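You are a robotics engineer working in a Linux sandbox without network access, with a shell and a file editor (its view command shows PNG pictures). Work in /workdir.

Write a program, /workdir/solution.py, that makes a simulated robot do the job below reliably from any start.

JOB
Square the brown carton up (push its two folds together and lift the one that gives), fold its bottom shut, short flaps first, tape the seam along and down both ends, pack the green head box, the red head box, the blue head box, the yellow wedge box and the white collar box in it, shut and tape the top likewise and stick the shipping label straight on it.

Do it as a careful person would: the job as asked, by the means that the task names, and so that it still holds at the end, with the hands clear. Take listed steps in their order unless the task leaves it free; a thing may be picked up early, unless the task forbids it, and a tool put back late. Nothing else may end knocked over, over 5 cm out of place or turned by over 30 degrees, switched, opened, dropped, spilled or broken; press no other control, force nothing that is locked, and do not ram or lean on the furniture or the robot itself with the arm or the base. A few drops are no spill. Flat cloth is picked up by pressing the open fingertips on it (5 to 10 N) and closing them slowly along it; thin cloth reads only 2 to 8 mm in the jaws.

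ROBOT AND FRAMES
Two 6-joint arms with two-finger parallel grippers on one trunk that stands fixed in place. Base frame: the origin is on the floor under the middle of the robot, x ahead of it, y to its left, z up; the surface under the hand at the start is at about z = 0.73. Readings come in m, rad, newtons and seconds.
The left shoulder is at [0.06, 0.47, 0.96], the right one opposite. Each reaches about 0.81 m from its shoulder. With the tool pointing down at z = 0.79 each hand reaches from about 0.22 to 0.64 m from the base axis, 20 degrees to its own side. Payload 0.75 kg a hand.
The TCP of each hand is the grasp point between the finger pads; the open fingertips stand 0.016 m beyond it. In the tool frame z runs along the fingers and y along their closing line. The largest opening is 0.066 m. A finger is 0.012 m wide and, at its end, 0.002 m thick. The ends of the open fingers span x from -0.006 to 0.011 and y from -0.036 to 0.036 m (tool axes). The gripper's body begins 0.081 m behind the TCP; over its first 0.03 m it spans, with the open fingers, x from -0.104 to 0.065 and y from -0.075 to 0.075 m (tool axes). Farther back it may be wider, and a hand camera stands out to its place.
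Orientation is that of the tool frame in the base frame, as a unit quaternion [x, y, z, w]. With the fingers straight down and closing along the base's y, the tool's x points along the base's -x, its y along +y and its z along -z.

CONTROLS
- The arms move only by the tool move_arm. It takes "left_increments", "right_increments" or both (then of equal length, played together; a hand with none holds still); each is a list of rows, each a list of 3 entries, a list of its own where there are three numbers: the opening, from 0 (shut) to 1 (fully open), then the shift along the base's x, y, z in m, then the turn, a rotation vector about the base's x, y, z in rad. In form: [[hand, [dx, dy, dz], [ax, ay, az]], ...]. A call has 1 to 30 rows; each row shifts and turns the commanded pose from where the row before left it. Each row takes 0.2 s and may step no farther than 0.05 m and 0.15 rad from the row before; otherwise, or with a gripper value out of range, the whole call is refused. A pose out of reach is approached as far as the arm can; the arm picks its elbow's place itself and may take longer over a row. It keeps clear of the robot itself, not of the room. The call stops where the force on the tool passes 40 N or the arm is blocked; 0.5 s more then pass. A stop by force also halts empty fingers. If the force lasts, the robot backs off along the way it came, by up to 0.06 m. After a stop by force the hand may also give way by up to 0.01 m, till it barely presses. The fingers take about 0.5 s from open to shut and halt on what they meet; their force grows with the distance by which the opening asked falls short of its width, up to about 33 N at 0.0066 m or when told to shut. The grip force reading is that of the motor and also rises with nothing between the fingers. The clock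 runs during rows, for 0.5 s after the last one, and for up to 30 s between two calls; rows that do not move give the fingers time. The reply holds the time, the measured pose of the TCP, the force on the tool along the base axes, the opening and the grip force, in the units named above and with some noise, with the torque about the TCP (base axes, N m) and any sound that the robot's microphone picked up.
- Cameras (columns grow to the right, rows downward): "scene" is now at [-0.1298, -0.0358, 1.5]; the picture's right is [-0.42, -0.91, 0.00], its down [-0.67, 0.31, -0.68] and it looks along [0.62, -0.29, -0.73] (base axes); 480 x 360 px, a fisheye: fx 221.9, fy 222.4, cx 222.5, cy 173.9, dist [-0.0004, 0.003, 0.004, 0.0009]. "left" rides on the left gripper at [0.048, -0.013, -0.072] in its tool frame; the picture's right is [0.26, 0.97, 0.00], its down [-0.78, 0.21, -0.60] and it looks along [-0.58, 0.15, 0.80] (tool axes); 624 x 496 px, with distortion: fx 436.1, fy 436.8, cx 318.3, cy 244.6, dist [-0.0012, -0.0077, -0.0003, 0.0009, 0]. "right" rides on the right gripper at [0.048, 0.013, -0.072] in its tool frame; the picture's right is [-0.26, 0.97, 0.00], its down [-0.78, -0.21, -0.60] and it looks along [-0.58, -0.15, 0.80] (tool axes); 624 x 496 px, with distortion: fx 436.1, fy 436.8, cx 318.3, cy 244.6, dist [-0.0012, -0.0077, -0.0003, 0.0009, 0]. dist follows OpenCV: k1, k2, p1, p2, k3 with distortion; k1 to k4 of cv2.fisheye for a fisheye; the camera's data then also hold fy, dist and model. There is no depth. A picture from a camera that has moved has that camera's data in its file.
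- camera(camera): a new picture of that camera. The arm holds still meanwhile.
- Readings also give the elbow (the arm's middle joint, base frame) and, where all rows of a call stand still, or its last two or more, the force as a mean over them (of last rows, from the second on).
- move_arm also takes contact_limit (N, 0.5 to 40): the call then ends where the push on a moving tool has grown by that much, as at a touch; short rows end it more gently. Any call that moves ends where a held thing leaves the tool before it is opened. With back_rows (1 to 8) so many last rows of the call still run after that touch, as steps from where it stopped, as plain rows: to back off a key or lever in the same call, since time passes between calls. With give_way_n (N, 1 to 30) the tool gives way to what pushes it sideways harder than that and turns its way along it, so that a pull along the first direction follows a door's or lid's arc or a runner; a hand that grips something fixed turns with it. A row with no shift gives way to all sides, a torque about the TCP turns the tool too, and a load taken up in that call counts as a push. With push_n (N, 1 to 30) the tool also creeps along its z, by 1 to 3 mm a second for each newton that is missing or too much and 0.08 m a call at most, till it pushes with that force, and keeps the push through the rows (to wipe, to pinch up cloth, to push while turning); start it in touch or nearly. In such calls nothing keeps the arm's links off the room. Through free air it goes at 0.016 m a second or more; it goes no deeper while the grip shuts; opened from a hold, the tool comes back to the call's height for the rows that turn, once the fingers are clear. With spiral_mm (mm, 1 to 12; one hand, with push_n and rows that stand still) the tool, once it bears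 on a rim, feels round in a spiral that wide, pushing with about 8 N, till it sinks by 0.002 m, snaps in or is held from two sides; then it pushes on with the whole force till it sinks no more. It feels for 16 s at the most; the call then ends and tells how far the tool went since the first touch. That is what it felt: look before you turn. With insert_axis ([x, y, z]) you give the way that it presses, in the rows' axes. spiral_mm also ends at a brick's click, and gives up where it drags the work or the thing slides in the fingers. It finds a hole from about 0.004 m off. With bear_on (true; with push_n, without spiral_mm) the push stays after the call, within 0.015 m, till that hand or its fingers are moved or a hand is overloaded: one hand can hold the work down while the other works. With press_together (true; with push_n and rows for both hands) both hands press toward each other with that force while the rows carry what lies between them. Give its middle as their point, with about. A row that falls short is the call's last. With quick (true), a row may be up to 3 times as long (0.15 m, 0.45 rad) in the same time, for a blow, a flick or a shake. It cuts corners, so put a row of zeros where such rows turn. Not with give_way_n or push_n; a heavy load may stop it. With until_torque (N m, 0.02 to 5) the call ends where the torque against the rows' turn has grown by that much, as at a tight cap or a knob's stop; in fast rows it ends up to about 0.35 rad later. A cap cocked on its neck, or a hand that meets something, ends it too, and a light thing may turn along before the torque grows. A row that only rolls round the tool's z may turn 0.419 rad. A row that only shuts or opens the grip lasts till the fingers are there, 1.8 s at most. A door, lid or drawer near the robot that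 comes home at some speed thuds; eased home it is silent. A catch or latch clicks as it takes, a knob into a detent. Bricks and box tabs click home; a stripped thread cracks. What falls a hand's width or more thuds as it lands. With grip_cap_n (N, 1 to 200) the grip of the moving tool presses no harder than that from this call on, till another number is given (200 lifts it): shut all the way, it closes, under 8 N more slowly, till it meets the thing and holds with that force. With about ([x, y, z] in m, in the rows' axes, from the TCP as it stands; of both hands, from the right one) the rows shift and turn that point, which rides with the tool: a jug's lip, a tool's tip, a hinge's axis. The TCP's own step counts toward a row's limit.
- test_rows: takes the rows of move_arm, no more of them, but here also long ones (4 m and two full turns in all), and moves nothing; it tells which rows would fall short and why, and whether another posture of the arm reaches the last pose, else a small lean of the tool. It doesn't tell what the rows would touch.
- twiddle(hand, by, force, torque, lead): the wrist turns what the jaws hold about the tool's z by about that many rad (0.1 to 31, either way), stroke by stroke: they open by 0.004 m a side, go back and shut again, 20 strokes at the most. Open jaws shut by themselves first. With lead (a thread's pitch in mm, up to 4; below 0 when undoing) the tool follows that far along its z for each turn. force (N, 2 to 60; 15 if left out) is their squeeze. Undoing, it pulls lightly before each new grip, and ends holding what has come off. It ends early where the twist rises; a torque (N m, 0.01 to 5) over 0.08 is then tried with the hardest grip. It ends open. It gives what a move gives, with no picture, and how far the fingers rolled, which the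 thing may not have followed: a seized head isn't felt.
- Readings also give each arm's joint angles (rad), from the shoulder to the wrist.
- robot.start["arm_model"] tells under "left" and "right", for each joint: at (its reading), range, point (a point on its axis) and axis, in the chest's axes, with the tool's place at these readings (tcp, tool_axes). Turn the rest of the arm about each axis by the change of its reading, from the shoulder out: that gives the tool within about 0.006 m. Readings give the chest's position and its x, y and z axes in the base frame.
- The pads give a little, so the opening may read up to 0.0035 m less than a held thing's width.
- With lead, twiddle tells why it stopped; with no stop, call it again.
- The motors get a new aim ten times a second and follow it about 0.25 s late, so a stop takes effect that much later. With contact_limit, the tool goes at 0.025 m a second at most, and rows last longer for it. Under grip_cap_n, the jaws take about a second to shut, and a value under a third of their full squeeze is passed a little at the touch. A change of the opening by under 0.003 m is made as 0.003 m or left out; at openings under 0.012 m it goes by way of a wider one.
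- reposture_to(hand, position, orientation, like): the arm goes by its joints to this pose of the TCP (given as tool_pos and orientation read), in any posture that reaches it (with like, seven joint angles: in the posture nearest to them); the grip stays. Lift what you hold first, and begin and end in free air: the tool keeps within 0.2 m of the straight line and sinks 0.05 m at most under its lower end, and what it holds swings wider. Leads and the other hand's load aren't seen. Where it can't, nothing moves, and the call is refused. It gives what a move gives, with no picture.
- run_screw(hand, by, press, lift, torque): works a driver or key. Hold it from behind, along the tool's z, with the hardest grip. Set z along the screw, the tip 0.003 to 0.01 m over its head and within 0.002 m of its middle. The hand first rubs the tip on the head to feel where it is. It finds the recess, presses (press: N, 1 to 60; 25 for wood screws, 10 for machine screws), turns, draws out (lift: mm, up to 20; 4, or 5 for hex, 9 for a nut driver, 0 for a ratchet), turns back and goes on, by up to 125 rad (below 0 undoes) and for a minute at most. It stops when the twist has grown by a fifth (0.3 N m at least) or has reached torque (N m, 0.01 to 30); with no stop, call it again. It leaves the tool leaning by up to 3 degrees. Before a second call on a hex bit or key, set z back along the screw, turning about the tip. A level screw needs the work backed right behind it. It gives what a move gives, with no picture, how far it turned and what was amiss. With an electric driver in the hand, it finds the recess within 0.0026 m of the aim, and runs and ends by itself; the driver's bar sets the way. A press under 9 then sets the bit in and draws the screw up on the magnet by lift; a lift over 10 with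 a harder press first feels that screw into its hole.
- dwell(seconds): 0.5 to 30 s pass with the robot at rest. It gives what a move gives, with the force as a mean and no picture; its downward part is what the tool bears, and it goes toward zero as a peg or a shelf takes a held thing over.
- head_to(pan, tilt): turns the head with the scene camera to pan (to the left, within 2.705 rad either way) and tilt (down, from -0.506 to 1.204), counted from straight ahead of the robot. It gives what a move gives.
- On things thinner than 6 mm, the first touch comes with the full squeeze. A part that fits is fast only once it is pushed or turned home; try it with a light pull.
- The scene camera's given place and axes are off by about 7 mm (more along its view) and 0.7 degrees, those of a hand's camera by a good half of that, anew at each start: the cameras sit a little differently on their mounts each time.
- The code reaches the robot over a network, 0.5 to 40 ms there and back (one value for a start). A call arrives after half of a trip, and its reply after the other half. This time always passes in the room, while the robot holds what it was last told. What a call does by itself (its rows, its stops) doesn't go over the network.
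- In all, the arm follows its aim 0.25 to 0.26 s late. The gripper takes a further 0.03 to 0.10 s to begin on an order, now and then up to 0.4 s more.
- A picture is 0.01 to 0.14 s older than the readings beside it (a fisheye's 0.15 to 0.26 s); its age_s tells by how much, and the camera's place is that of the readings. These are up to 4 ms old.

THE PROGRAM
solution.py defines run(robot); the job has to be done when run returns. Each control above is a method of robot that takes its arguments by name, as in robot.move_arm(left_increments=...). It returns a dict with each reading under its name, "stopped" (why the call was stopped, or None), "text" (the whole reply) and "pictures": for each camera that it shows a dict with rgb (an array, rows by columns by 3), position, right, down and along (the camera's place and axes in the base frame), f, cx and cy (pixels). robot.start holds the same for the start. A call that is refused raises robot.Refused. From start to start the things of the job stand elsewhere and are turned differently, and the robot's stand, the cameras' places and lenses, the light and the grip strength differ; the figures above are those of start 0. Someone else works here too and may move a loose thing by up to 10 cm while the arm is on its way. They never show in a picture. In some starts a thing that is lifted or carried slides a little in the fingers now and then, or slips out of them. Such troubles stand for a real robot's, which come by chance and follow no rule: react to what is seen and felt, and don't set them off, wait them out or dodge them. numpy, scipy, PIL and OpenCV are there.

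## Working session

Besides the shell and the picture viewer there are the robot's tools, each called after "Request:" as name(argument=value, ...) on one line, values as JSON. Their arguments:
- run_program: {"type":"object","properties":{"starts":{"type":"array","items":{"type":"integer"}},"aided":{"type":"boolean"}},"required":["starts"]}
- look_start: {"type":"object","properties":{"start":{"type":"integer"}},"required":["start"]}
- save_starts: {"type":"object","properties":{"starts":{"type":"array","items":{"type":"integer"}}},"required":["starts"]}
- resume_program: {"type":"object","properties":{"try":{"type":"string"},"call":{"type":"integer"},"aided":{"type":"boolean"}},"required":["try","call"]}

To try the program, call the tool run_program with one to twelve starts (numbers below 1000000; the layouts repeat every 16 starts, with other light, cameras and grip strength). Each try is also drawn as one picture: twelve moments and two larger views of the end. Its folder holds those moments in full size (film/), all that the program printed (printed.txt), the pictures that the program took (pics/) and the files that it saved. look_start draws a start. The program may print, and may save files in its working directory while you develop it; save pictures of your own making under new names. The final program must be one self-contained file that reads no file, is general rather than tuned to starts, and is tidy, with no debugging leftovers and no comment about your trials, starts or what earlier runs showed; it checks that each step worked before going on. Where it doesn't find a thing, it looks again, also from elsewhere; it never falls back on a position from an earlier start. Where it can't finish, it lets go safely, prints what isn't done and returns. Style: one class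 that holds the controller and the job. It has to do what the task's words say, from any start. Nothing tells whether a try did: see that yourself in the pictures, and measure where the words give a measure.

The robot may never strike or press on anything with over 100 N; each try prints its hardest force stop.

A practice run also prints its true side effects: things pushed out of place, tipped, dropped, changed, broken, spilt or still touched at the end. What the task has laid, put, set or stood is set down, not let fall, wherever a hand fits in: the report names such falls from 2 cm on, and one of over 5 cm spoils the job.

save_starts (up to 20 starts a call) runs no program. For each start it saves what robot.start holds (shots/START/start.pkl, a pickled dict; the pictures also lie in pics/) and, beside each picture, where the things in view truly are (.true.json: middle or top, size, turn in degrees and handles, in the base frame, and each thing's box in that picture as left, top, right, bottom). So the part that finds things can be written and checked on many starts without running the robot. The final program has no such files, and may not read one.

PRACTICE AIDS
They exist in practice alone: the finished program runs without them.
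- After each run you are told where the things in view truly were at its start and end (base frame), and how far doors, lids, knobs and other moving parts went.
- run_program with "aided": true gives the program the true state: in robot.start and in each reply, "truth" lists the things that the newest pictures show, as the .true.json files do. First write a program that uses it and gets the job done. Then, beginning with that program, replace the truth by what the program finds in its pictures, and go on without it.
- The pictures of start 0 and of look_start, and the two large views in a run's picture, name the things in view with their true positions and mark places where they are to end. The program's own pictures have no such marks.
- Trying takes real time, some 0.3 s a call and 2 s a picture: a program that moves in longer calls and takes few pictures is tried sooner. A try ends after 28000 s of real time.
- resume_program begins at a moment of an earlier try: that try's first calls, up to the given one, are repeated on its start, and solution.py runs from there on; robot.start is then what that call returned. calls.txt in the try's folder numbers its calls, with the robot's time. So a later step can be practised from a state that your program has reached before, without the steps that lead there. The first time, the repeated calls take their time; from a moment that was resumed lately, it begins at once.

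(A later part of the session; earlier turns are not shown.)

```bash
cd /workdir; cat src/30_vis.py src/60_boxes.py
```

```text
# Vision. A view is a picture with its camera's data; a layer is a colour's name with the parts that have it.

def project(view, camera, points):
    c, d = apply(inverse(camera), points), view['dist']
    if view['model'] == 'fisheye':
        r = np.hypot(c[:, 0], c[:, 1]) + 1e-12
        t = np.arctan2(r, c[:, 2])
        xy = c[:, :2] * (t * (1 + d[0] * t ** 2 + d[1] * t ** 4 + d[2] * t ** 6 + d[3] * t ** 8) / r)[:, None]
    else:
        u, v = (c[:, :2] / np.maximum(c[:, 2:], 1e-3)).T
        r2 = np.minimum(u * u + v * v, 2.)
        k = 1 + d[0] * r2 + d[1] * r2 ** 2 + d[4] * r2 ** 3
        bend = np.clip([2 * d[2] * u * v + d[3] * (r2 + 2 * u * u), d[2] * (r2 + 2 * v * v) + 2 * d[3] * u * v], -.1, .1)
        xy = np.column_stack([u * k, v * k]) + bend.T
    return xy * view['focal'] + view['middle']


def sample(image, pixels):
    return map_coordinates(image, [pixels[..., 1], pixels[..., 0]], order=1)


def disc(radius):
    return cv2.getStructuringElement(cv2.MORPH_ELLIPSE, (2 * radius + 1,) * 2)


def chroma(view):
    """Logarithms of red over blue, of green over both, and of the brightness."""
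    r, g, b = np.log(cv2.GaussianBlur(view['rgb'], (0, 0), .8) + 4).transpose(2, 0, 1)
    return np.array([r - b, g - (r + b) / 2, np.maximum(np.maximum(r, g), b)])


def table_grid(step, height):
    x, y = np.mgrid[.15:.72:step, -.8:.45:step]
    return np.dstack([x, y, np.full(x.shape, height)])


def mat_colour(views):
    """The chroma of the mat, which is the bluest large patch on the table."""
    found = []
    for view in views:
        pixels = project(view, view['pose'], table_grid(.005, TABLE)[10:-20, 25:-25].reshape(-1, 3))
        found.append(np.column_stack([sample(channel, pixels) for channel in chroma(view)]))
    found = np.vstack(found)
    found = found[found[:, 2] > np.percentile(found[found[:, 2] > 0, 2], 75) - .8]
    mat = np.percentile(found, 15, axis=0)
    for _ in range(5):
        mat = np.median(found[np.abs(found[:, 0] - mat[0]) < .08], axis=0)
    return mat


def colour_maps(view, mat):
    """For each colour, how surely each pixel has it."""
    warm, green, bright = chroma(view) - mat[:, None, None].astype(np.float32)
    yellowish = green - np.maximum(.16, .28 * warm - .15)
    reddish = -green - .1 * warm - .03
    neutral = ((warm - .15) / .15, (.55 - warm) / .15, (.15 - np.abs(green)) / .1)
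    tests = {'brown': ((warm - .58) / .3, -reddish / .1, -yellowish / .1),
             'tape': ((warm - 1.1) / .2, -reddish / .1, -yellowish / .1),
             'yellow': ((warm - .8) / .4, yellowish / .1),
             'red': ((warm - .65) / .4, reddish / .15),
             'green': ((green - .25) / .25, (.65 - warm) / .2),
             'blue': ((-.2 - warm) / .2,),
             'plain': ((warm - .1) / .15, *neutral[1:]),
             'white': (*neutral, (bright + .45) / .3),
             'paper': (*neutral, (bright - .2) / .3),
             'grey': ((warm - .1) / .15, *neutral[1:], (np.abs(bright + .1) - .3) / .2),
             'dark': ((warm + .1) / .1, (1. - warm) / .2, (.2 - np.abs(green)) / .1, (-.65 - bright) / .2)}
    maps = {name: np.clip(.5 + np.minimum.reduce(terms), 0, 1) for name, terms in tests.items()}
    for name in (*BOXES, 'paper'):  # closes the gaps that the lettering leaves
        maps[name] = cv2.morphologyEx(maps[name], cv2.MORPH_CLOSE, disc(4))
    return maps


def contours(view, camera, parts, step):
    """Each part's outline as a polygon whose points lie at a share of the way between two numbered corners."""
    found, first = [], 0
    for part in parts:
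        local = apply(inverse(camera), part)
        if local[:, 2].min() > .02:
            ring = cv2.convexHull((local[:, :2] / local[:, 2:]).astype(np.float32), returnPoints=False).ravel()
            after = np.roll(ring, -1)
            counts = np.maximum(1, np.linalg.norm(part[ring] - part[after], axis=1) / step).astype(int)
            a, b, n = np.repeat(ring, counts), np.repeat(after, counts), np.repeat(counts, counts)
            share = (np.arange(len(n)) - np.repeat(np.cumsum(counts) - counts, counts)) / n
            polygon = project(view, camera, part[a] + share[:, None] * (part[b] - part[a]))
            found.append((polygon, a + first, b + first, share + .5 / n))
        first += len(part)
    return found


def paint(view, outlines):
    mask = np.zeros(view['rgb'].shape[:2], np.uint8)
    for polygon, *_ in outlines:
        cv2.fillConvexPoly(mask, np.round(np.clip(polygon, -9000, 9000) * 16).astype(np.int32), 1, shift=4)
    return mask


def hide(view, parts):
    """Has the pixels that show these parts ignored."""
    view['blind'] = np.maximum(view['blind'], paint(view, contours(view, view['pose'], parts, .06)))


def cover(view, layers):
    """How many pixels of the layers have their colour, how many can be seen, and how many of it lie just outside."""
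    inside = seen = outside = 0.
    for colour, parts in layers:
        mask = paint(view, contours(view, view['pose'], parts, .06))
        x, y, w, h = cv2.boundingRect(mask)
        window = np.s_[max(y - 8, 0):y + h + 8, max(x - 8, 0):x + w + 8]
        mask, clear = mask[window], 1 - view['blind'][window]
        found = view['colours'][colour][window] * clear
        inside += (found * mask).sum()
        seen += (clear * mask).sum()
        outside += (found * (cv2.dilate(mask, disc(6)) - mask)).sum()
    return inside, seen, outside


def match(view, layers):
    """The layers' agreement with the view, from 0 to 1."""
    inside, seen, outside = cover(view, layers)
    return inside / (seen + outside + 30)


def search(views, model, start, spans, rounds=4):
    """Scans one parameter after the other for the layers that cover most of their colour and least else."""
    def score(x):
        return sum(2.3 * inside - seen for inside, seen, _ in (cover(view, model(x)) for view in views))

    x = np.array(start, float)
    for scale in .55 ** np.arange(rounds):
        for step in np.diag(spans)[np.nonzero(spans)]:
            x = max((x + step * scale * k / 3 for k in (0, 1, -1, 2, -2, 3, -3)), key=score)
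    return x


def find_edges(view, camera, layers, reach):
    """Where the layers' outlines are seen: two corners, the share between them, the pixel and the normal."""
    found, first = [(np.zeros(0, int), np.zeros(0, int), np.zeros(0), np.zeros((0, 2)), np.zeros((0, 2)))], 0
    along = np.arange(-reach - 4., reach + 5.)
    for colour, parts in layers:
        outlines = contours(view, camera, parts, .006)
        first, base = first + sum(map(len, parts)), first
        if not outlines:
            continue
        mask = paint(view, outlines).astype(np.float32)
        pixel, a, b, share = (np.concatenate(column) for column in zip(*outlines))
        run = np.vstack([np.roll(polygon, -1, 0) - polygon for polygon, *_ in outlines])
        pixel, normal = pixel + run / 2, run[:, ::-1] * [1, -1] / (np.linalg.norm(run, axis=1)[:, None] + 1e-9)
        keep = np.nonzero((sample(mask, pixel - 3 * normal) > .9) & (sample(mask, pixel + 3 * normal) < .1))[0]
        line = pixel[keep, None] + normal[keep, None] * along[:, None]
        level, clear = sample(view['colours'][colour], line), sample(1 - view['blind'], line) > .9
        windows = [np.lib.stride_tricks.sliding_window_view(v, 9, axis=1) for v in (level, clear)]
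        drop = windows[0] @ np.array([1, 1, 1, 1, 0, -1, -1, -1, -1]) / 4 * windows[1].all(2)
        best = (drop * (1 - .3 * np.abs(along[4:-4]) / reach)).argmax(1)
        sure = drop[np.arange(len(keep)), best] > .45
        keep, best = keep[sure], best[sure]
        line = pixel[keep, None] + normal[keep, None] * (along[best + 4, None] + np.arange(-3, 4))[..., None]
        rgb = np.dstack([sample(view['rgb'][..., c], line) for c in range(3)])
        contrast = rgb[:, :1] - rgb[:, -1:]
        filled = np.clip(((rgb - rgb[:, -1:]) * contrast).sum(2) / ((contrast ** 2).sum(2) + 1), 0, 1).sum(1)
        found.append((a[keep] + base, b[keep] + base, share[keep],
                      line[:, 3] + normal[keep] * (filled - 3.5)[:, None], normal[keep]))
    return [np.concatenate(column) for column in zip(*found)]


def fit(views, model, start, spread, reaches=(12, 7, 4, 3), cameras=None):
    """Fits the outlines of model(x) to the edges in the views; cameras(x) gives their poses if these are sought too.

    Returns the parameters, their uncertainty and the number of edge points that agree in each view.
    """
    def poses(x):
        return cameras(x) if cameras else [view['pose'] for view in views]

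    def misses(x):
        corners = np.vstack([part for _, parts in model(x) for part in parts])
        return [((project(view, camera, corners[a] + share[:, None] * (corners[b] - corners[a])) - pixel) * normal).sum(1)
                for view, camera, (a, b, share, pixel, normal) in zip(views, poses(x), edges)]

    x, spread = np.array(start, float), np.array(spread, float)
    for reach in reaches:
        edges = [find_edges(view, camera, model(x), reach) for view, camera in zip(views, poses(x))]
        miss = np.concatenate(misses(x))
        slope = np.column_stack([(np.concatenate(misses(x + step * 1e-3)) - miss) * 1e3 for step in np.diag(spread)])
        scale, step = max(reach / 3, 1.), np.zeros(len(x))
        for _ in range(6):
            weight = 1 / (1 + ((miss + slope @ step) / scale) ** 2) ** 2 / (2 * scale) ** 2
            certainty = slope.T @ (slope * weight[:, None]) + np.eye(len(x))
            step = -np.linalg.solve(certainty, slope.T @ (weight * miss) + (x - start) / spread)
        x += step * spread
    return x, np.sqrt(np.diag(np.linalg.inv(certainty))) * spread, [int((np.abs(m) < 1.5).sum()) for m in misses(x)]


def blobs(view, colour, height, inner, outer, count):
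    """Places on the table where a disc is most of that colour and a ring round it least."""
    grid = table_grid(.004, height)
    pixels = project(view, view['pose'], grid.reshape(-1, 3))
    top = sample(view['colours'][colour] * (1 - view['blind']), pixels).reshape(grid.shape[:2])
    radius = np.hypot(*np.mgrid[-outer - .016:outer + .018:.004, -outer - .016:outer + .018:.004])
    core, ring = radius < inner, np.abs(radius - outer - .008) < .008
    score = cv2.filter2D(top, -1, core / core.sum() - ring / ring.sum())
    for _ in range(count):
        best = np.unravel_index(score.argmax(), score.shape)
        if score[best] < .2:
            return
        yield grid[best][:2]
        score[np.linalg.norm(grid - grid[best], axis=2) < outer] = 0


def camera_pose(view, offsets, mount):
    frame = view['read']
    if 'joints' in view:
        frame = forward(view['camera'], view['joints'] + offsets) @ frame
    return nudged(frame, mount)


def require(condition, failure):
    if not condition:
        raise RuntimeError(failure)


PLINTH = slab((.27, 1.3, .1), (.04, 0, .78))
FURNITURE = [region((-1, -.6, 0), (.175, .6, .83)), region((-1, -.2, 0), (-.03, .2, 1.7)),
             bounds(pose((.63, -.42, TABLE), ry(17)), [slab((.2, .58, .28), (.1, 0, .14))])]  # the last holds the leaflet
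GUN_HEAD = slab((.07, .07, .058), (.213, -.015, GUN_HEIGHT))
# By what a thing is first told: a colour, its height, the radii of a disc within it and of one round it, the
# disc's middle in the thing's axes, and the headings to try.
SIGNS = {'carton': ('brown', .008, .11, .22, (-.075, 0), range(45, 136, 9)),
         'gun': ('red', .055, .03, .042, ROLL[:2], range(-180, 180, 10)),
         'label': ('paper', FEEDER[2], .03, .07, (0, 0), range(-80, 81, 10)),
         **{name: (name, .016, .02, .06, (0, 0), range(0, 180, 12)) for name in BOXES}}
TITLES = {'carton': 'carton', 'gun': 'tape gun', 'label': 'label', **{name: name + ' box' for name in BOXES}}

# Where the work is done.
HEAD = {'pan': -.4, 'tilt': 1.}
PARKED = {'left': pose((.3, .55, 1.05), aim(0)), 'right': pose((.22, -.7, 1.05), aim(-50))}
SURVEY = {'right': ((.37, -.2), [(-30, 15, 60), (60, 45, -150), (90, 45, 120), (-60, 45, -150), (-180, 30, 90)]),
          'left': ((.38, .03), [(-180, 15, -60), (-120, 45, -120), (30, 45, 150), (-30, 30, -90), (-90, 45, 150)])}
LOOKOUTS = [('left', (.45, .25)), ('left', (.45, 0)), ('right', (.5, -.25)), ('right', (.5, -.55))]
WORK_AREA = [region((.1, -.46, 0), (x, y, 1)) for x, y in ((.335, .19), (.385, .15), (.43, .115), (.475, .04))]
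SQUARING, FOLDING, BOTTOM_TAPING = np.array([[.335, -.145, 92], [.33, -.075, 98], [.297, -.237, 103.5]])
PACKING, TOP_TAPING = np.array([[.295, -.075, 92], [.308, -.23, 103]])
OPEN_CARTON = bounds(flat(PACKING), [slab((LENGTH, .28, .16), UP * .08)])
GUN_GRIP, GUN_SWING = pose((.054, 0, -.003), aim(0, 10)), 28
GUN_HELD = inverse(pose((.049, 0, -.005), aim(0, 37.5)))  # swung in the fingers till it rests on the hand's camera
GUN_BALLS = np.array([[x, 0, 0, .016] for x in (-.055, -.03, 0, .03, .06)]
                     + [[*(ROLL + rz(a) @ (.03, 0, z)), .027] for a in range(0, 360, 60) for z in (-.008, .008)]
                     + [[.2, -.02, z, .022] for z in (-.015, .015)] + [[*ROLLER[:2], z, .014] for z in (-.018, 0, .018)])
GUN_REST = np.array([.33, -.65, 0])
PACKING_TILT = 20
GRIP_HEIGHTS = {'green': .022, 'red': .022, 'blue': .031, 'yellow': .022, 'white': .022}
# Where each box goes: how far from the seam, how it leans as it is let down, and how high it lies.
LANES = {'green': (.052, 20, 0), 'red': (-.0505, -20, 0), 'blue': (0, 0, 0),
         'yellow': (.047, 17, .028), 'white': (-.044, -15, .031)}
CONTENTS = slab((.14, .135, .07), (.01, 0, -.008))
PEELING = ((.045, .002), (0, -.002), (.002, .01), (.009, .025), (.021, .045), (.04, .065), (.05, .095))
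LAYING = ((-.024, .1, 18), (-.022, .06, 18), (-.009, .035, 20), (-.001, .012, 24), (.06, .012, 25))
DRAG_POINTS = {'left': (.09, .06, .011), 'right': (-.12, 0, .015)}
PUSHES = ((2, 10), (2, 22), (2.5, 33), (3.5, 33), (6, 32), (10, 27), (15, 22), (22, 19), (32, 15), (45, 12), (50, 10), (65, 8), (85, 7))

    # Finding everything.

    def park(self, *hands):
        for hand in hands or HANDS:
            if np.linalg.norm(difference(self.goal[hand], PARKED[hand])) > .02:
                self.go(hand, PARKED[hand])

    def survey(self):
        """Finds the things, and learns from them how the arms and the cameras truly stand."""
        self.park()
        self.reply = self.robot.head_to(**HEAD)
        taken = [(self.look('scene'), self.reply)]
        for hand, (middle, directions) in SURVEY.items():
            for direction in directions:
                self.go(hand, eye_at(hand, [*middle, TABLE], .36, aim(*direction)))
                taken.append((self.look(hand), self.reply))
            self.park(hand)
        views, latest = [view for view, _ in taken], self.reply
        for camera in (*HANDS, 'scene'):
            self.mats[camera] = mat_colour([view for view in views if view['camera'] == camera])
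        for view, self.reply in taken:
            self.classify(view)
        self.reply = latest
        for name in ('carton', *BOXES):
            place = next((place for view in views if (place := self.spot(view, name)) is not None), None)
            if place is not None:
                self.places[name] = place
        require('carton' in self.places, 'the carton is not to be seen')
        require(np.median(self.calibrate(views)) > 60, 'the cameras do not agree on where the things are')
        self.headroom = .04
        view = self.look('scene')
        for name in TITLES:
            if name in self.places and self.refind(view, name):
                continue
            self.places[name] = self.spot(view, name)
            if self.places[name] is None:
                del self.places[name]
                self.seek(name)

    # The small boxes. A grip is the tool's pose in the axes of a box, from the middle of its underside.

    @staticmethod
    def approach(hand, place, grip, lean=0):
        """The poses from which a hand looks at a box, comes down on it and grips it."""
        grasp = flat(place) @ pose(UP * (.015 + .0003 * abs(lean)), rx(lean)) @ pose(-UP * .015) @ grip
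        return [eye_at(hand, apply(flat(place), UP * .015), .2, grasp[:3, :3]), shifted(grasp, UP * .045), grasp]

    def grips(self, name, place, obstacles, shapes, least=0.):
        """The ways to take a box by its long sides, the best first; a shape is a tilt, a lean, a shift and a height."""
        found = []
        for hand, toward, (tilt, lean, shift, height) in product(HANDS, (0, 180), shapes):
            grip = turned(rz(toward)) @ pose((shift, 0, height), aim(0, tilt))
            ease = self.ease(hand, self.approach(hand, place, grip, lean), obstacles, BOXES[name][1] + .022)
            if ease > least:
                flaws = abs(tilt - PACKING_TILT) / 500 + abs(lean) / 70 + abs(shift) * 4 + .15 * (hand == 'right')
                found.append((flaws - min(ease, .2), hand, grip, lean))
        return [way[1:] for way in sorted(found, key=lambda way: way[0])]

    def packing_grips(self, name, place, least=0.):
        shapes = [(PACKING_TILT, 0, 0, GRIP_HEIGHTS[name])]
        return self.grips(name, place, [*self.obstacles(name, 'carton'), OPEN_CARTON], shapes, least)

    def pick(self, name, choose):
        """Takes a box up from the table by the first of the ways that choose(place) gives; returns the hand or None."""
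        length, width, height = BOXES[name]
        for _ in range(6):
            expected = self.places[name]
            way = next(iter(choose(expected)), None)
            if way is None:
                return None
            hand, grip, lean = way
            self.park(OTHER[hand])
            self.grip[hand] = 1.
            self.go(hand, self.approach(hand, expected, grip, lean)[0])
            if not self.refind(self.look(hand), name):
                self.seek(name)
                continue
            place = self.places[name]
            place[2] = expected[2] + wrap(place[2] - expected[2], 180)
            if np.linalg.norm(place[:2] - expected[:2]) > .015 or abs(place[2] - expected[2]) > 12:
                continue
            _, above, grasp = self.approach(hand, place, grip, lean)
            self.grip[hand] = min((width + .024) / JAW, 1.)
            self.glide({hand: above})
            self.settle(hand, tries=2)
            if not self.move({hand: grasp}, speed=.08):
                self.settle(hand, tries=3)
                self.jaws(hand, 0)
                if abs(self.width(hand) - width) < .006:
                    self.held[hand] = name, grip, self.places.pop(name)
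                    self.weight[hand] = (apply(inverse(grip), UP * height / 2), BOX_WEIGHTS[name])
                    self.load[hand] = np.array([[*apply(inverse(grip), (x, 0, height / 2)), .025]
                                                for x in (.015 - length / 2, 0, length / 2 - .015)])
                    self.glide({hand: shifted(grasp, UP * .055)}, speed=.1)
                    return hand
                self.jaws(hand, width + .024)
            self.glide({hand: above})
        raise RuntimeError(f'the {TITLES[name]} could not be picked up')

    def let_go(self, hand, opening):
        self.held[hand], self.weight[hand], self.load[hand] = None, (TIP, 0.), np.zeros((0, 4))
        self.jaws(hand, opening)

    def in_the_way(self, name):
        length, width, _ = BOXES[name]
        edge = [(x * length, y * width, 0) for x in (-.5, 0, .5) for y in (-.5, .5)]
        return distances(apply(flat(self.places[name]), edge), WORK_AREA).min() < 0

    def free_places(self, name, place):
        """The places where a box would be clear of everything, the nearest first."""
        length, width, _ = BOXES[name]
        spares = np.mgrid[.23:.6:.025, -.44:.49:.025, -180:180:30].reshape(3, -1).T
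        along = np.column_stack([np.cos(np.radians(spares[:, 2])), np.sin(np.radians(spares[:, 2])), 0 * spares[:, 2]])
        spines = [spares * [1, 1, 0] + UP * (TABLE + .005) + along * (length - width) * k for k in (-.5, 0, .5)]
        spares = spares[np.all([(distances(points, self.obstacles(name)) > .055) & (distances(points, WORK_AREA) > .035)
                                for points in spines], axis=0)]
        return spares[np.argsort(np.hypot(*(spares - place)[:, :2].T) + np.abs(wrap(spares[:, 2] - place[2])) / 3000)]

    def spare_place(self, name, spares, hand, grip):
        """The first of the places where a hand can set a box down so that it can be packed from there."""
        others = self.obstacles(name)
        for spare in spares[np.linalg.norm(spares[:, :2] - SHOULDER[hand][:2], axis=1) < .7]:
            if (self.ease(hand, self.approach(hand, spare, grip), others, BOXES[name][1] + .022) > .1
                    and self.packing_grips(name, spare, .1)):
                return spare
        return None

    def ways_aside(self, name, place):
        spares = self.free_places(name, place)
        shapes = product((20, 0, 30, 40, 50, -15, -30), (0, -10, 10, -20, 20), (0, -.018), [.026])
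        ways = self.grips(name, place, self.obstacles(name, 'carton'), shapes)[:20]
        return (way for way in ways if self.spare_place(name, spares, *way[:2]) is not None)

    def review(self):
        """Looks whether the boxes still lie where they did."""
        view = self.look('scene')
        for name in BOXES:
            if name in self.places:
                self.refind(view, name)

    def set_down(self, hand):
        """Sets the box in a hand on a free place, or else back where it came from."""
        name, grip, place = self.held[hand]
        self.review()
        spare = self.spare_place(name, self.free_places(name, place), hand, grip)
        spare = place if spare is None else spare
        down = flat(spare) @ grip
        self.go(hand, shifted(down, UP * .055), room=.012)
        self.glide({hand: shifted(down, UP * .012)}, speed=.1)
        self.settle(hand, within=.004, tries=1)
        self.glide({hand: shifted(down, -UP * .002)}, speed=.04)
        self.let_go(hand, BOXES[name][1] + .024)
        self.places[name] = spare
        self.glide({hand: shifted(down, UP * .06)})

    def set_aside(self, name):
        """Moves a box to a better place; tells whether there was a way to."""
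        hand = self.pick(name, lambda place: self.ways_aside(name, place))
        if hand:
            self.set_down(hand)
        return bool(hand)

    def free_up(self, name):
        """Moves a box to a better place, or else the nearest box that can be moved."""
        lying = [other for other in BOXES if other in self.places]
        lying.sort(key=lambda other: np.linalg.norm((self.places[other] - self.places[name])[:2]))
        return any(self.set_aside(other) for other in lying[:3])

    def clear_work_area(self):
        for _ in range(4):
            for name in sorted(BOXES, key=lambda name: -self.places[name][1]):
                if self.in_the_way(name):
                    self.free_up(name)
            self.park()
            self.review()
            if not any(map(self.in_the_way, BOXES)):
                return
        raise RuntimeError('the work area could not be cleared')
```

```bash
cd /workdir; cat src/70_square.py src/75_flaps.py
```

```text
    # Squaring the carton.

    @staticmethod
    def dragging(hand, point, start, end):
        """The path of a fingertip that stays on one point of the flat carton."""
        path = []
        for share in np.linspace(0, 1, 5):
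            spot = apply(flat(start + share * (end - start)), point)
            reach = (spot - SHOULDER[hand])[:2]
            tilt = np.interp(np.linalg.norm(reach), (.3, .55), (-10, 11))
            path.append(tip_at(spot, aim(bearing(reach), tilt, bearing(reach))))
        return path

    def drag(self, points, start, end):
        paths = {hand: self.dragging(hand, point, start, end) for hand, point in points.items()}
        for hand in paths:
            self.grip[hand] = 0.
            self.go(hand, shifted(paths[hand][0], UP * .06), room=.02)
        self.glide({hand: path[0] for hand, path in paths.items()}, speed=.06)
        if not self.move({hand: self.goal[hand] for hand in paths}, wait=8, push_n=11):
            self.move({hand: path[1:] for hand, path in paths.items()}, speed=.04, push_n=11)
        REP('dragged')
        self.glide({hand: shifted(self.goal[hand], UP * .07) for hand in paths}, speed=.1)
        self.places['carton'] = end

    def pulls(self, start):
        """Pulls of the right hand on the flat carton's left end, each with its cost and where the carton trails to."""
        ring = [(x, y, .005) for x in np.linspace(-.26, .11, 14) for y in (-.124, .124)]
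        ring += [(x, y, .005) for x in (-.26, .11) for y in np.linspace(-.1, .1, 8)]
        others = self.obstacles('carton')
        for side, way, length in product((-.1, 0, .1), range(45, 181, 15), (.04, .08, .12)):
            point, step = np.array([.09, side, .011]), rz(way) @ X * length
            heading = start[2] + 1300 * abs(side) * np.cross(rz(start[2]) @ unit(point + X * .075), step)[2]
            end = np.r_[(apply(flat(start), point) + step - rz(heading) @ point)[:2], heading]
            swept = np.vstack([apply(flat(start + share * (end - start)), ring) for share in (.25, .5, .75, 1)])
            room = min(distances(swept, others[1:]).min(), swept[:, 0].min() - .135, .015)
            if self.ease('right', self.dragging('right', point, start, end), others) > 0:
                yield np.linalg.norm((end - SQUARING) * (1, 1, .004)) - 10 * room, point, end

    def lay_out_carton(self):
        """Drags the flat carton to where both hands can square it."""
        for _ in range(8):
            self.seek('carton')
            place = self.places['carton']
            place[2] = 90 + wrap(place[2] - 90)
            if np.linalg.norm((place - SQUARING) / (.012, .015, 4)) < 1.2:
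                return
            if self.ease('left', self.dragging('left', DRAG_POINTS['left'], place, SQUARING)) > .05:
                self.drag(DRAG_POINTS, place, SQUARING)
            else:
                _, point, end = min(self.pulls(place), key=lambda pull: pull[0])
                self.drag({'right': point}, place, end)
                self.park('right')
        raise RuntimeError('the flat carton could not be laid out')

    def backstop(self, tilt, out=0., lift=0., force=0):
        """The left fingertip on the table before the left fold, aimed into the carton so as to bear a force."""
        point = (LENGTH / 2 + .004 + out - .00075 * force, .00055 * force, lift + .0001 * force)
        return flat(self.places['carton']) @ tip_at(point, aim(180, tilt, -90))

    def set_backstop(self, tilt):
        """Returns the table's height as the left fingertip feels it."""
        self.grip['left'] = 0.
        self.go('left', self.backstop(tilt, .02, .06))
        self.glide({'left': self.backstop(tilt, .012, .014)}, speed=.1)
        floor = -self.touch('left', self.backstop(tilt, .012)) - .003
        self.glide({'left': self.backstop(tilt, .012, floor)})
        return floor

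    def push_folds(self):
        """Pushes the flat carton's folds together and lifts the right one as it gives."""
        base = flat(self.places['carton'])

        def finger(corner, lift, out=0.):
            point = (-LENGTH / 2 - WIDTH * cos(corner) - .004 - out, 0, WIDTH * (sin(corner) - sin(2)) + lift)
            return base @ tip_at(point, aim(0, np.interp(corner, (10, 32), (17, 25)), 90))

        floor = self.set_backstop(31)
        self.grip['right'] = 0.
        self.go('right', finger(2, .06, .012))
        self.glide({'right': finger(2, .014, .01)}, speed=.1)
        level = .004 - self.touch('right', finger(2, 0, .01))
        self.glide({'right': finger(2, level, .01)})
        self.settle('right', within=.0015, tries=2)
        REP('ready')
        for corner, force in PUSHES:
            if self.move({'left': self.backstop(31 if corner < 48 else 48, 0, floor, min(force, 28)),
                          'right': finger(corner, level - .00008 * corner)},
                         speed=.04, turn=.3, push={'right': base[:3, 0] * force}):
                break
            REP(corner)
        else:
            self.glide({'right': [finger(corner, level) for corner in (70, 55, 40)]}, speed=.06)
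        self.glide({'left': [self.backstop(48, .02, .01), self.backstop(48, .06, .07)],
                    'right': [shifted(self.goal['right'], step - base[:3, 0] * .05) for step in (0, UP * .08)]}, speed=.08)
        self.corner = 30.

    def overbend(self):
        """Bends the half-open carton well past square, so that it springs back to square."""
        base = flat(self.places['carton'])
        along = base[:3, 0]

        def fork(corner, lift=0., out=0.):
            """One finger behind the right fold, and the other's tip on the upper wall."""
            x = JAW - out - LENGTH / 2 - WIDTH * cos(corner) - BOARD * sin(corner)
            return base @ tip_at((x, 0, 2 * BOARD + WIDTH * sin(corner) + lift), aim(0, 13, 90), TIP + Y * JAW / 2)

        floor = self.set_backstop(48)
        self.grip['right'], self.contact['right'] = 1., TIP - Y * JAW / 2 - UP * .01
        self.go('right', fork(self.corner, .05, .02))
        self.glide({'right': fork(self.corner, .003, .018)}, speed=.08)
        self.settle('right', within=.003, tries=1)
        for corner in (self.corner, *np.linspace(self.corner, 95, 5)[1:]):
            self.glide({'left': self.backstop(48, 0, floor, 8), 'right': fork(corner, .002)},
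                       speed=.05, push={'right': along * 8})
            REP(round(corner))
        self.glide({'right': fork(97)}, speed=.04, push={'right': along * 4 - UP * 10})
        self.glide({'left': [self.backstop(48, .05, .01), self.backstop(48, .12, .1)]})
        REP('left gone')
        self.move({'right': [fork(corner) for corner in range(100, 136, 5)]}, speed=.05,
                  push={'right': along * 3 - UP * 8})
        REP('135')
        self.move({'right': fork(137)}, push={'right': along * 9 - UP * 21}, wait=5)
        REP('max')
        self.glide({'right': [fork(corner, .002) for corner in range(135, 89, -5)] + [fork(90, .05, .01)]}, speed=.06)
        self.contact['right'], self.corner = TIP, 84.
        self.glide({'right': fork(90, .07, .14)})

    def square(self):
        for _ in range(6):
            if self.corner < 12:
                self.corner = 2.
                self.lay_out_carton()
                MARK('laid')
                self.push_folds()
            else:
                self.overbend()
            self.see_carton(doubt=.008, corner=30)
            MARK('opened')
            if abs(self.corner - 90) < 12:
                return
        raise RuntimeError('the carton could not be squared')

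    # Moving the squared carton.

    def carry(self, to, turn=0, roll=30, depth=.068):
        """Takes the carton between two fingertips, turns it about the line between them and sets it down."""
        place = self.places['carton']
        start = pose(self.rim()[:3, 3] - UP * depth, rz(place[2]))
        corners = apply(inverse(start) @ self.carton_pose(place, self.corner),
                        np.vstack(carton_parts(self.corner, self.upper, self.lower)))

        def finger(hand, frame, angle, out=0.):
            s = SIDE[hand]
            return frame @ tip_at(X * s * (LENGTH / 2 + .0045 + out), aim(90 + 90 * s - yaw[hand], 82, -s * (roll + angle)))

        def hands(frame, angle, out=0.):
            return {hand: finger(hand, frame, angle, out) for hand in HANDS}

        def squeeze(frame):
            return {hand: frame[:3, 0] * -10 * s for hand, s in SIDE.items()}

        yaw = dict.fromkeys(HANDS, 0)
        while yaw['left'] < 9 and clearance('left', solve('left', finger('left', start, 0, .03)), 0, FURNITURE) < .012:
            yaw['left'] += 1.5
        print('#yaw', yaw)
        paths, pushes = {hand: [] for hand in HANDS}, {hand: [] for hand in HANDS}
        for share in np.linspace(0, 1, 19):
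            lowest = (corners @ rx(turn * share)[2]).min()
            end = flat(place + share * (to - place), TABLE - lowest + (.025 if share < 1 else -.004))
            for hand in HANDS:
                paths[hand].append(hands(end, turn * share)[hand])
                pushes[hand].append(squeeze(end)[hand])
        for hand, beside in hands(shifted(start, UP * .02), 0, .03).items():
            self.grip[hand] = 0.
            bend = max((1, -1), key=lambda bend: min(self.ease(hand, [beside, *paths[hand]], bend=bend), .12))
            self.go(hand, beside, bend=bend)
        self.glide(hands(start, 0, .008), speed=.1)
        self.settle(*HANDS)
        self.glide(hands(start, 0), speed=.03, push=squeeze(start), wait=1)
        REP('squeezed')
        self.glide(paths, speed=.08, turn=.4, push=pushes)
        REP('down')
        self.glide(hands(end, turn, .03), speed=.05)
        self.glide(hands(shifted(end, UP * .06), turn, .04))
        self.places['carton'], self.lying = to.copy(), False
        if turn:
            self.corner, self.upper, self.lower = 180 - self.corner, self.lower[[2, 1, 0, 3]], self.upper[[2, 1, 0, 3]]
        self.check_carton('the carton did not come to stand')

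    def nudge(self, to):
        """Pushes the upright carton to the right by its left end wall."""
        place = self.places['carton']
        shift = to - place

        def behind(place, out=0.):
            return flat(place) @ tip_at((LENGTH / 2 + out, 0, .05), aim(180, 60 if hand == 'left' else 22))

        swerve = np.clip(wrap(bearing(shift) - (place[2] + to[2]) / 2, 180), -4, 4)
        track = [place]
        for share in np.linspace(0, 1, 11)[1:]:
            heading = place[2] + shift[2] * share + 6 * swerve * share * (1 - share)
            step = rz((heading + track[-1][2]) / 2)[:2, 0] * np.hypot(*shift[:2]) / 10
            track.append(np.r_[track[-1][:2] - step, heading])
        for hand in HANDS:
            if self.ease(hand, [behind(place) for place in track]) > .05:
                break
        self.park(OTHER[hand])
        self.grip[hand] = 1.
        self.go(hand, behind(place, .03))
        self.settle(hand, within=.003, tries=2)
        self.glide({hand: [behind(place) for place in track]}, speed=.05, push={hand: flat(to)[:3, 0] * -5})
        self.settle(hand, within=.004, tries=1)
        self.glide({hand: behind(track[-1], .03)}, speed=.1)
        self.places['carton'] = track[-1]
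        self.check_carton('the carton is not where it was pushed')

    # The flaps. The left hand works on the left short flap and the near long one, the right hand on the others.

    def short_flap(self, hand, angle):
        """The pose of a fingertip on the outside of a short flap, and its force."""
        s, rim = SIDE[hand], self.rim()
        point = (s * (LENGTH / 2 + .002 - .03 * sin(angle) + .004 * cos(angle)), .022,
                 .03 * cos(angle) + .003 * sin(angle) - .004)
        force = rim[:3, :3] @ (-s * cos(angle), 0, -sin(angle)) * max(angle, 0) / 15
        return rim @ tip_at(point, aim(90 + 90 * s, np.interp(angle, (0, 90, 130), (35, 20, 0)), -90 * s)), force

    def long_flap(self, hand, angle):
        """The same for a long flap; while that is steep, its edge meets the side of the finger."""
        s, rim = SIDE[hand], self.rim()
        point = (-s * np.interp(angle, (20, 50), (.035, 0)),
                 s * (WIDTH / 2 - .045 * sin(angle) + .006 * cos(angle) + .00045 * max(0, 30 - angle)),
                 .045 * cos(angle) + .004 * sin(angle))
        force = rim[:3, :3] @ (0, -s * cos(angle), -sin(angle)) * np.interp(angle, (-15, 20, 80, 90), (0, 3.5, 7, 14))
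        toward = 180 if hand == 'left' else np.interp(angle, (50, 85), (0, 18))  # leaves the near flap room to swing
        return rim @ tip_at(point, aim(toward, np.interp(angle, (-60, 10), (32, 45)))), force

    def inside_flap(self, hand, angle):
        """The same for a fingertip that bends a long flap outward by an angle."""
        s, rim = SIDE[hand], self.rim()
        point = (0, s * (WIDTH / 2 + .002 + .047 * sin(angle) - .006 * cos(angle)), .047 * cos(angle) + .003 * sin(angle))
        force = rim[:3, :3] @ (0, s * cos(angle), -sin(angle)) * max(angle + 12, 0) / 12
        return rim @ tip_at(point, aim(90 + 90 * s, 32)), force

    def reach_flaps(self, finger, angles):
        for hand, angle in angles.items():
            self.grip[hand] = 0.
            self.go(hand, shifted(finger(hand, angle)[0], UP * .06), room=.015)
        self.glide({hand: finger(hand, angle)[0] for hand, angle in angles.items()}, speed=.1)
        self.settle(*angles, within=.003, tries=2)

    def bend(self, finger, angles, settle=True):
        """Takes fingertips through lists of flap angles."""
        steps = {hand: [finger(hand, angle) for angle in course] for hand, course in angles.items()}
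        self.glide({hand: [frame for frame, _ in course] for hand, course in steps.items()}, speed=.06,
                   push={hand: [force for _, force in course] for hand, course in steps.items()})
        if settle:
            self.settle(*angles, within=.005, tries=2)
        REP(str({h: round(a[-1]) for h, a in angles.items()}))

    def lift_off(self, *hands):
        self.glide({hand: shifted(self.goal[hand], UP * .06) for hand in hands}, speed=.1)

    def rest(self, seconds):
        self.reply = self.robot.dwell(seconds=seconds)

    def start_long_flaps(self, *hands):
        self.lift_off(*hands)
        self.see_carton(doubt=.008)
        outside = {hand: min(self.upper[1 + SIDE[hand]] - 15, 20) for hand in hands}
        self.reach_flaps(self.long_flap, outside)
        self.bend(self.long_flap, {hand: np.linspace(angle, 20, 5) for hand, angle in outside.items()})

    def shut_flaps(self):
        """Creases the short flaps so far that they stay down, then the long ones over them.

        In the packed carton the left short flap has no room for that, and is held till a long flap lies over it.
        The empty carton is light, so the near long flap props it while the far one is folded.
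        """
        free = HANDS
        if self.upper[0] < 30:
            free = ['right'] if self.packed else HANDS
            self.reach_flaps(self.short_flap, dict.fromkeys(HANDS, -20))
            for course in (0, 15, 30, 45), (60, 75, 90, 100):
                self.bend(self.short_flap, dict.fromkeys(HANDS, course))
            self.bend(self.short_flap, dict.fromkeys(free, range(110, 151, 10)))
            self.rest(20)
            self.bend(self.short_flap, dict.fromkeys(free, range(140, 79, -15)), settle=False)
            self.upper[[1, 3]] = 92
        self.start_long_flaps(*free)
        for hand in 'right', 'left':
            if hand not in free:
                self.start_long_flaps(hand)
            for course in (35, 50), (60, 75):
                self.bend(self.long_flap, {hand: course})
            self.bend(self.long_flap, {hand: [90]}, settle=False)
            self.upper[1 + SIDE[hand]] = 53
        self.rest(10)
        self.bend(self.long_flap, dict.fromkeys(HANDS, (70, 45)), settle=False)
        self.glide({hand: [shifted(self.goal[hand], UP * .05 + self.rim()[:3, 0] * s * out) for out in (0, .1)]
                    for hand, s in SIDE.items()}, speed=.1)
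        self.check_carton('the flaps do not stay folded')

    def splay(self):
        """Bends the long flaps outward, out of the way of the hand that packs."""
        self.reach_flaps(self.inside_flap, dict.fromkeys(HANDS, -18))
        for course in (0, 15), (25, 35), (45, 56):
            self.bend(self.inside_flap, dict.fromkeys(HANDS, course))
        self.rest(12)
        self.bend(self.inside_flap, dict.fromkeys(HANDS, (40, 20, 5)), settle=False)
        self.lift_off(*HANDS)
        self.upper[[0, 2]] = -34
        self.park()
        self.see_carton(doubt=.012)
```

```bash
cd /workdir; cat src/80_tape.py src/85_pack.py src/95_job.py
```

```text
    # Taping. The gun hangs nose down from the right hand and goes from right to left.

    def hold_gun(self, in_hand):
        self.in_hand, self.contact['right'] = in_hand, apply(in_hand, ROLLER)
        self.load['right'] = np.column_stack([apply(in_hand, GUN_BALLS[:, :3]), GUN_BALLS[:, 3]])
        self.weight['right'] = (apply(in_hand, (.1, .01, 0)), 5.)

    @staticmethod
    def gun_arc(place):
        """The tool's poses as the gun, with its nose on the table, swings in the fingers till it leans on the hand."""
        gun = flat(place, TABLE + GUN_HEIGHT)
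        nose, axes = apply(gun, (.24, 0, -GUN_HEIGHT)), (gun @ GUN_GRIP)[:3, :3]
        arm = apply(gun, GUN_GRIP[:3, 3]) - nose
        return [pose(nose + rotation(gun[:3, 1] * a) @ arm, axes) for a in np.linspace(0, math.radians(GUN_SWING + 4), 6)]

    def gun_place(self, place):
        """The place, turned a little about the grip if the wrist cannot turn that far."""
        trials = [np.r_[place[:2] + ((rz(place[2]) - rz(place[2] + turn)) @ GUN_GRIP[:3, 3])[:2], place[2] + turn]
                  for turn in (0, 4, -4, 8, -8, 12)]
        return max(trials, key=lambda trial: min(self.ease('right', self.gun_arc(trial)), .06))

    def take_gun(self):
        for _ in range(6):
            expected = self.places['gun']
            self.grip['right'] = 1.
            self.go('right', eye_at('right', apply(flat(expected), (.09, 0, GUN_HEIGHT)), .24, aim(expected[2])))
            if not self.refind(self.look('right'), 'gun'):
                self.seek('gun')
            if np.linalg.norm((self.places['gun'] - expected) / (.02, .02, 12)) > 1:
                continue
            grasp, *arc = self.gun_arc(self.gun_place(self.places['gun']))
            self.grip['right'] = .7
            self.go('right', shifted(grasp, UP * .07))
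            self.settle('right', tries=2)
            if not self.move({'right': grasp}, speed=.08):
                self.settle('right', tries=3)
                self.jaws('right', 0, rows=6, grip_cap_n=16)
                if .017 < self.width('right') < .028:
                    self.held['right'] = 'gun', self.places.pop('gun')
                    self.gun_home = self.held['right'][1] if self.gun_home is None else self.gun_home
                    self.hold_gun(GUN_HELD)
                    REP('gripped')
                    self.glide({'right': arc}, speed=.05)
                    self.jaws('right', 0, grip_cap_n=200)
                    REP('swung')
                    self.glide({'right': shifted(arc[-1], UP * .03)})
                    return
                self.jaws('right', .045, grip_cap_n=200)
            self.glide({'right': shifted(grasp, UP * .07)})
        raise RuntimeError('the tape gun could not be picked up')

    def lay_gun(self):
        """Lays the gun back where it was found; while the carton is yet to be turned over, out of its way."""
        place = self.gun_place(self.gun_home if self.packed else GUN_REST)
        arc = self.gun_arc(place)[::-1]
        self.go('right', shifted(arc[0], UP * .03), room=.015)
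        self.settle('right', within=.004, tries=1)
        self.glide({'right': arc}, speed=.06)
        REP('laid')
        self.contact['right'] = TIP
        self.let_go('right', .05)
        self.places['gun'] = place
        self.glide({'right': shifted(arc[-1], UP * .07)})

    def see_gun(self):
        """Measures how the gun sits in the hand."""
        def in_hand(x):
            return nudged(self.in_hand @ pose(GUN_GRIP[:3, 3]), x) @ pose(-GUN_GRIP[:3, 3])

        def model(x):
            return gun_layers(tool @ in_hand(x))

        views, tool = [self.look('scene'), self.look('left')], self.tool('right')
        for view in views:
            hide(view, self.layers('carton', self.places['carton'])[0][1])
        x = search(views, model, np.zeros(6), (.015, 0, 0, 0, .12, .09), 3)
        self.hold_gun(in_hand(fit(views, model, x, (.01, .002, .003, .01, .06, .05))[0]))

    def roller(self, x, z, lean=0):
        """The tool's pose that has the roller on the seam's line; the gun's nose leans along the way."""
        axes = ry(-lean) @ np.column_stack([-UP, -X, Y])
        return self.rim() @ tip_at((x, -.004, z), axes, ROLLER) @ inverse(self.in_hand)

    def roll(self, *stops, push=0 * UP, speed=.04, wait=0):
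        """Takes the roller through stops; tells whether tape was heard to come off the roll."""
        before = self.sounds.count('rip')
        self.glide({'right': [self.roller(*stop) for stop in stops]}, speed=speed, push={'right': push}, wait=wait)
        REP(f'{stops[-1]} {np.linalg.norm(push):.0f}')
        return self.sounds.count('rip') > before

    def dab(self, stop, way, forces=(9, 12, 13)):
        """Presses the roller on, harder each time, till the tape takes."""
        return any(self.roll(stop, push=way * force, speed=.03, wait=3) for force in forces)

    def tape(self):
        """Lays a strip up the right end, along the seam and down the left end; tells whether it took everywhere."""
        rim = self.rim()
        along = rim[:3, 0]

        def both_flaps(z, x=.07):
            return rim @ tip_at((x, 0, z), aim(180, 45))

        def far_flap(z):
            return rim @ tip_at((.084, -.048, z), aim(139, 59))

        self.grip['left'] = 1.
        self.go('right', self.roller(-.155, .045, -8))
        self.go('left', both_flaps(.09))
        self.see_gun()
        self.glide({'left': both_flaps(.07)})
        self.settle('left', tries=2)
        self.glide({'left': both_flaps(.004)}, speed=.04, push={'left': -UP * 16})
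        require(self.miss('left')[2] > -.016, 'the flaps cannot be pressed shut')
        self.roll((-.146, .02, -8), (-.144, -.045, -8), speed=.08)
        self.settle('right')
        self.sounds = ''
        took = [any(self.dab((-.126, z, -6), along) for z in (-.039, -.033))]
        took.append(any([self.dab((-.126, z, -6), along) for z in (-.022, -.008)]))
        self.roll((-.127, .008, -5), push=along * 4, speed=.03)
        self.roll((-.12, .026, -3), (-.084, .026, 2))
        self.settle('right')
        took.append(self.dab((-.084, .016, 2), -UP))
        took.append(self.roll((-.06, .016, 6), (-.01, .016, 6), push=-UP * 8))
        self.glide({'left': both_flaps(.03)}, speed=.04)
        self.grip['left'] = 0.
        self.glide({'left': [both_flaps(.04, .1), far_flap(.035)]})
        self.settle('left', tries=2)
        self.glide({'left': far_flap(.004)}, speed=.04, push={'left': -UP * 18})
        took.append(self.roll((.07, .016, 6), (.108, .016, 0), push=-UP * 8))
        self.roll((.122, .021, -18), (.133, .01, -38), (.136, -.006, -57))
        down = []
        for z in -.006, -.017, -.029:
            self.roll((.135, z, -57))
            self.settle('right', within=.003, tries=2)
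            down.append(self.dab((.127, z, -57), -along, (8, 11)))
            self.roll((.135, z, -57))
        took.append(sum(down) > 1)
        print('#took', took, down, 'snap' in self.sounds)
        self.roll((.15, -.042, -45), (.15, .04, -20), (.12, .13, -10), speed=.05)
        self.glide({'left': far_flap(.06)})
        self.upper[:] = 90
        return all(took)

    # Packing.

    def stowing(self, hand, name):
        """The poses by which a hand takes a box down into the carton."""
        lane, lean, under = LANES[name]
        rim, side = self.rim(), np.sign(lean)
        edge = side * BOXES[name][1] / 2
        end = (rim @ pose((.01, lane - edge, under + .005 - HEIGHT), rx(lean))
               @ pose((0, edge, GRIP_HEIGHTS[name]), aim(90 + 90 * SIDE[hand], PACKING_TILT)))

        def over(height, tilt):
            return shifted(end, UP * (TABLE + height - end[2, 3]) - rim[:3, 1] * side * .015) @ turned(ry(-tilt))

        return [over(.205, 12), over(.13, 4), over(.08 + under, 0), shifted(end, UP * .012), end]

    def see_packed(self, hand, name):
        """Tells whether a box lies in its lane."""
        def model(place):
            return box_layers(name, place, TABLE + .007 + under)

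        lane, _, under = LANES[name]
        middle = apply(self.rim(), (.01, lane, under + .035 - HEIGHT))
        self.grip[hand] = 1.
        self.go(hand, eye_at(hand, middle, .26, self.rim()[:3, :3] @ aim(90 + 90 * SIDE[hand], -5)), room=.015)
        view, place = self.look(hand), np.r_[middle[:2], self.places['carton'][2]]
        place = search([view], model, place, (.012, .012, 9), 3)
        print('#packed', name, round(match(view, model(place)), 2), (apply(inverse(self.rim()), [*place[:2], 0])[:2] * 1000).round())
        return match(view, model(place)) > .5

    def pack(self, name):
        for attempt in range(4):
            hand = self.pick(name, lambda place: self.packing_grips(name, place))
            if hand:
                break
            require(attempt < 3 and self.free_up(name), f'the {TITLES[name]} cannot be reached')
        above, *entry, end = self.stowing(hand, name)
        self.go(hand, above, room=.015)
        self.settle(hand, within=.003, tries=2)
        self.glide({hand: entry}, speed=.1)
        self.settle(hand, tries=2)
        REP('low')
        self.glide({hand: shifted(end, -UP * .002)}, speed=.04)
        self.let_go(hand, BOXES[name][1] + .008)
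        REP('open')
        self.glide({hand: [shifted(end, UP * .04), entry[0], above]}, speed=.1)
        require(self.see_packed(hand, name), f'the {TITLES[name]} is not to be seen in the carton')
        self.packed.append(name)

    # The job. After a mishap each step can be taken up again.

    def seal(self):
        """Tapes the seam, and once more if the strip did not take everywhere."""
        self.take_gun()
        MARK('gun')
        taken = self.tape() or self.tape()
        self.park('left')
        self.lay_gun()
        require(taken, 'the tape did not take')

    def stand_on_top(self):
        if self.lying:
            self.carry(FOLDING, 90, 30, HEIGHT / 2)

    def tape_bottom(self):
        if np.linalg.norm((self.places['carton'] - BOTTOM_TAPING) / (.014, .01, 3)) > 1:
            self.carry(BOTTOM_TAPING)
        MARK('at taping')
        self.seal()

    def stand_upright(self):
        self.check_carton('the carton is not where it was taped')
        if self.lower[0] < 45:
            self.carry(PACKING, -180, 195)
        MARK('flipped')
        self.splay()

    def shut_top(self):
        self.park()
        self.check_carton('the carton is not where it was packed')
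        self.shut_flaps()

    def tape_top(self):
        for _ in range(2):
            if self.places['carton'][1] > TOP_TAPING[1] + .008:
                self.nudge(TOP_TAPING)
        MARK('nudged')
        self.seal()
        self.check_carton('the carton is not where it was taped')

    def get_clear(self):
        """Draws the hands back, lays down the gun or the box that they still hold and parks them."""
        for hand in HANDS:
            if self.held[hand] and self.held[hand][0] != 'label' and self.width(hand) < .012:
                self.let_go(hand, JAW)
            if not self.held[hand]:
                self.contact[hand] = TIP
            self.trim[hand], tool = np.zeros(6), self.tool(hand)
            self.move({hand: shifted(tool, UP * .07 - tool[:3, 2] * [.04, .04, 0])}, speed=.08, grip_cap_n=200)
        for hand in HANDS:
            name = self.held[hand] and self.held[hand][0]
            if name == 'gun':
                self.lay_gun()
            elif name in BOXES:
                self.set_down(hand)
            if name != 'label':
                self.park(hand)

    def take_stock(self):
        """Finds again what was dropped or may have been pushed."""
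        if self.mats:
            self.see_carton(doubt=.03, corner=40 if self.lying else 4)
            for name in TITLES:
                if name not in self.places and name not in self.packed:
                    self.seek(name)

    def attempt(self, title, step):
        """Tries a step up to three times; tells whether it was done."""
        for attempt in range(3):
            try:
                if attempt:
                    self.get_clear()
                    self.take_stock()
                step()
                return True
            except (RuntimeError, self.robot.Refused) as trouble:
                print(f'Trouble with {title}: {trouble}')
                TRACE(trouble)
        return False

    def work(self, first=0):
        steps = [('finding the things', self.survey), ('clearing the work area', self.clear_work_area),
                 ('squaring the carton', self.square), ('standing it on its top', self.stand_on_top),
                 ('folding the bottom shut', self.shut_flaps), ('taping the bottom', self.tape_bottom),
                 ('standing the carton upright', self.stand_upright),
                 *[('packing the ' + TITLES[name], partial(self.pack, name)) for name in BOXES],
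                 ('folding the top shut', self.shut_top), ('taping the top', self.tape_top),
                 ('sticking the label on', self.stick_label)]
        for index, (title, step) in list(enumerate(steps))[first:]:
            if not self.attempt(title, step):
                self.attempt('getting the hands clear', self.get_clear)
                print('Not done:', ', '.join(title for title, _ in steps[index:]))
                return
            MARK(f'step {index} {title}')
        print('The carton is packed, taped and labelled.')


def run(robot):
    CartonPacker(robot).work()
```

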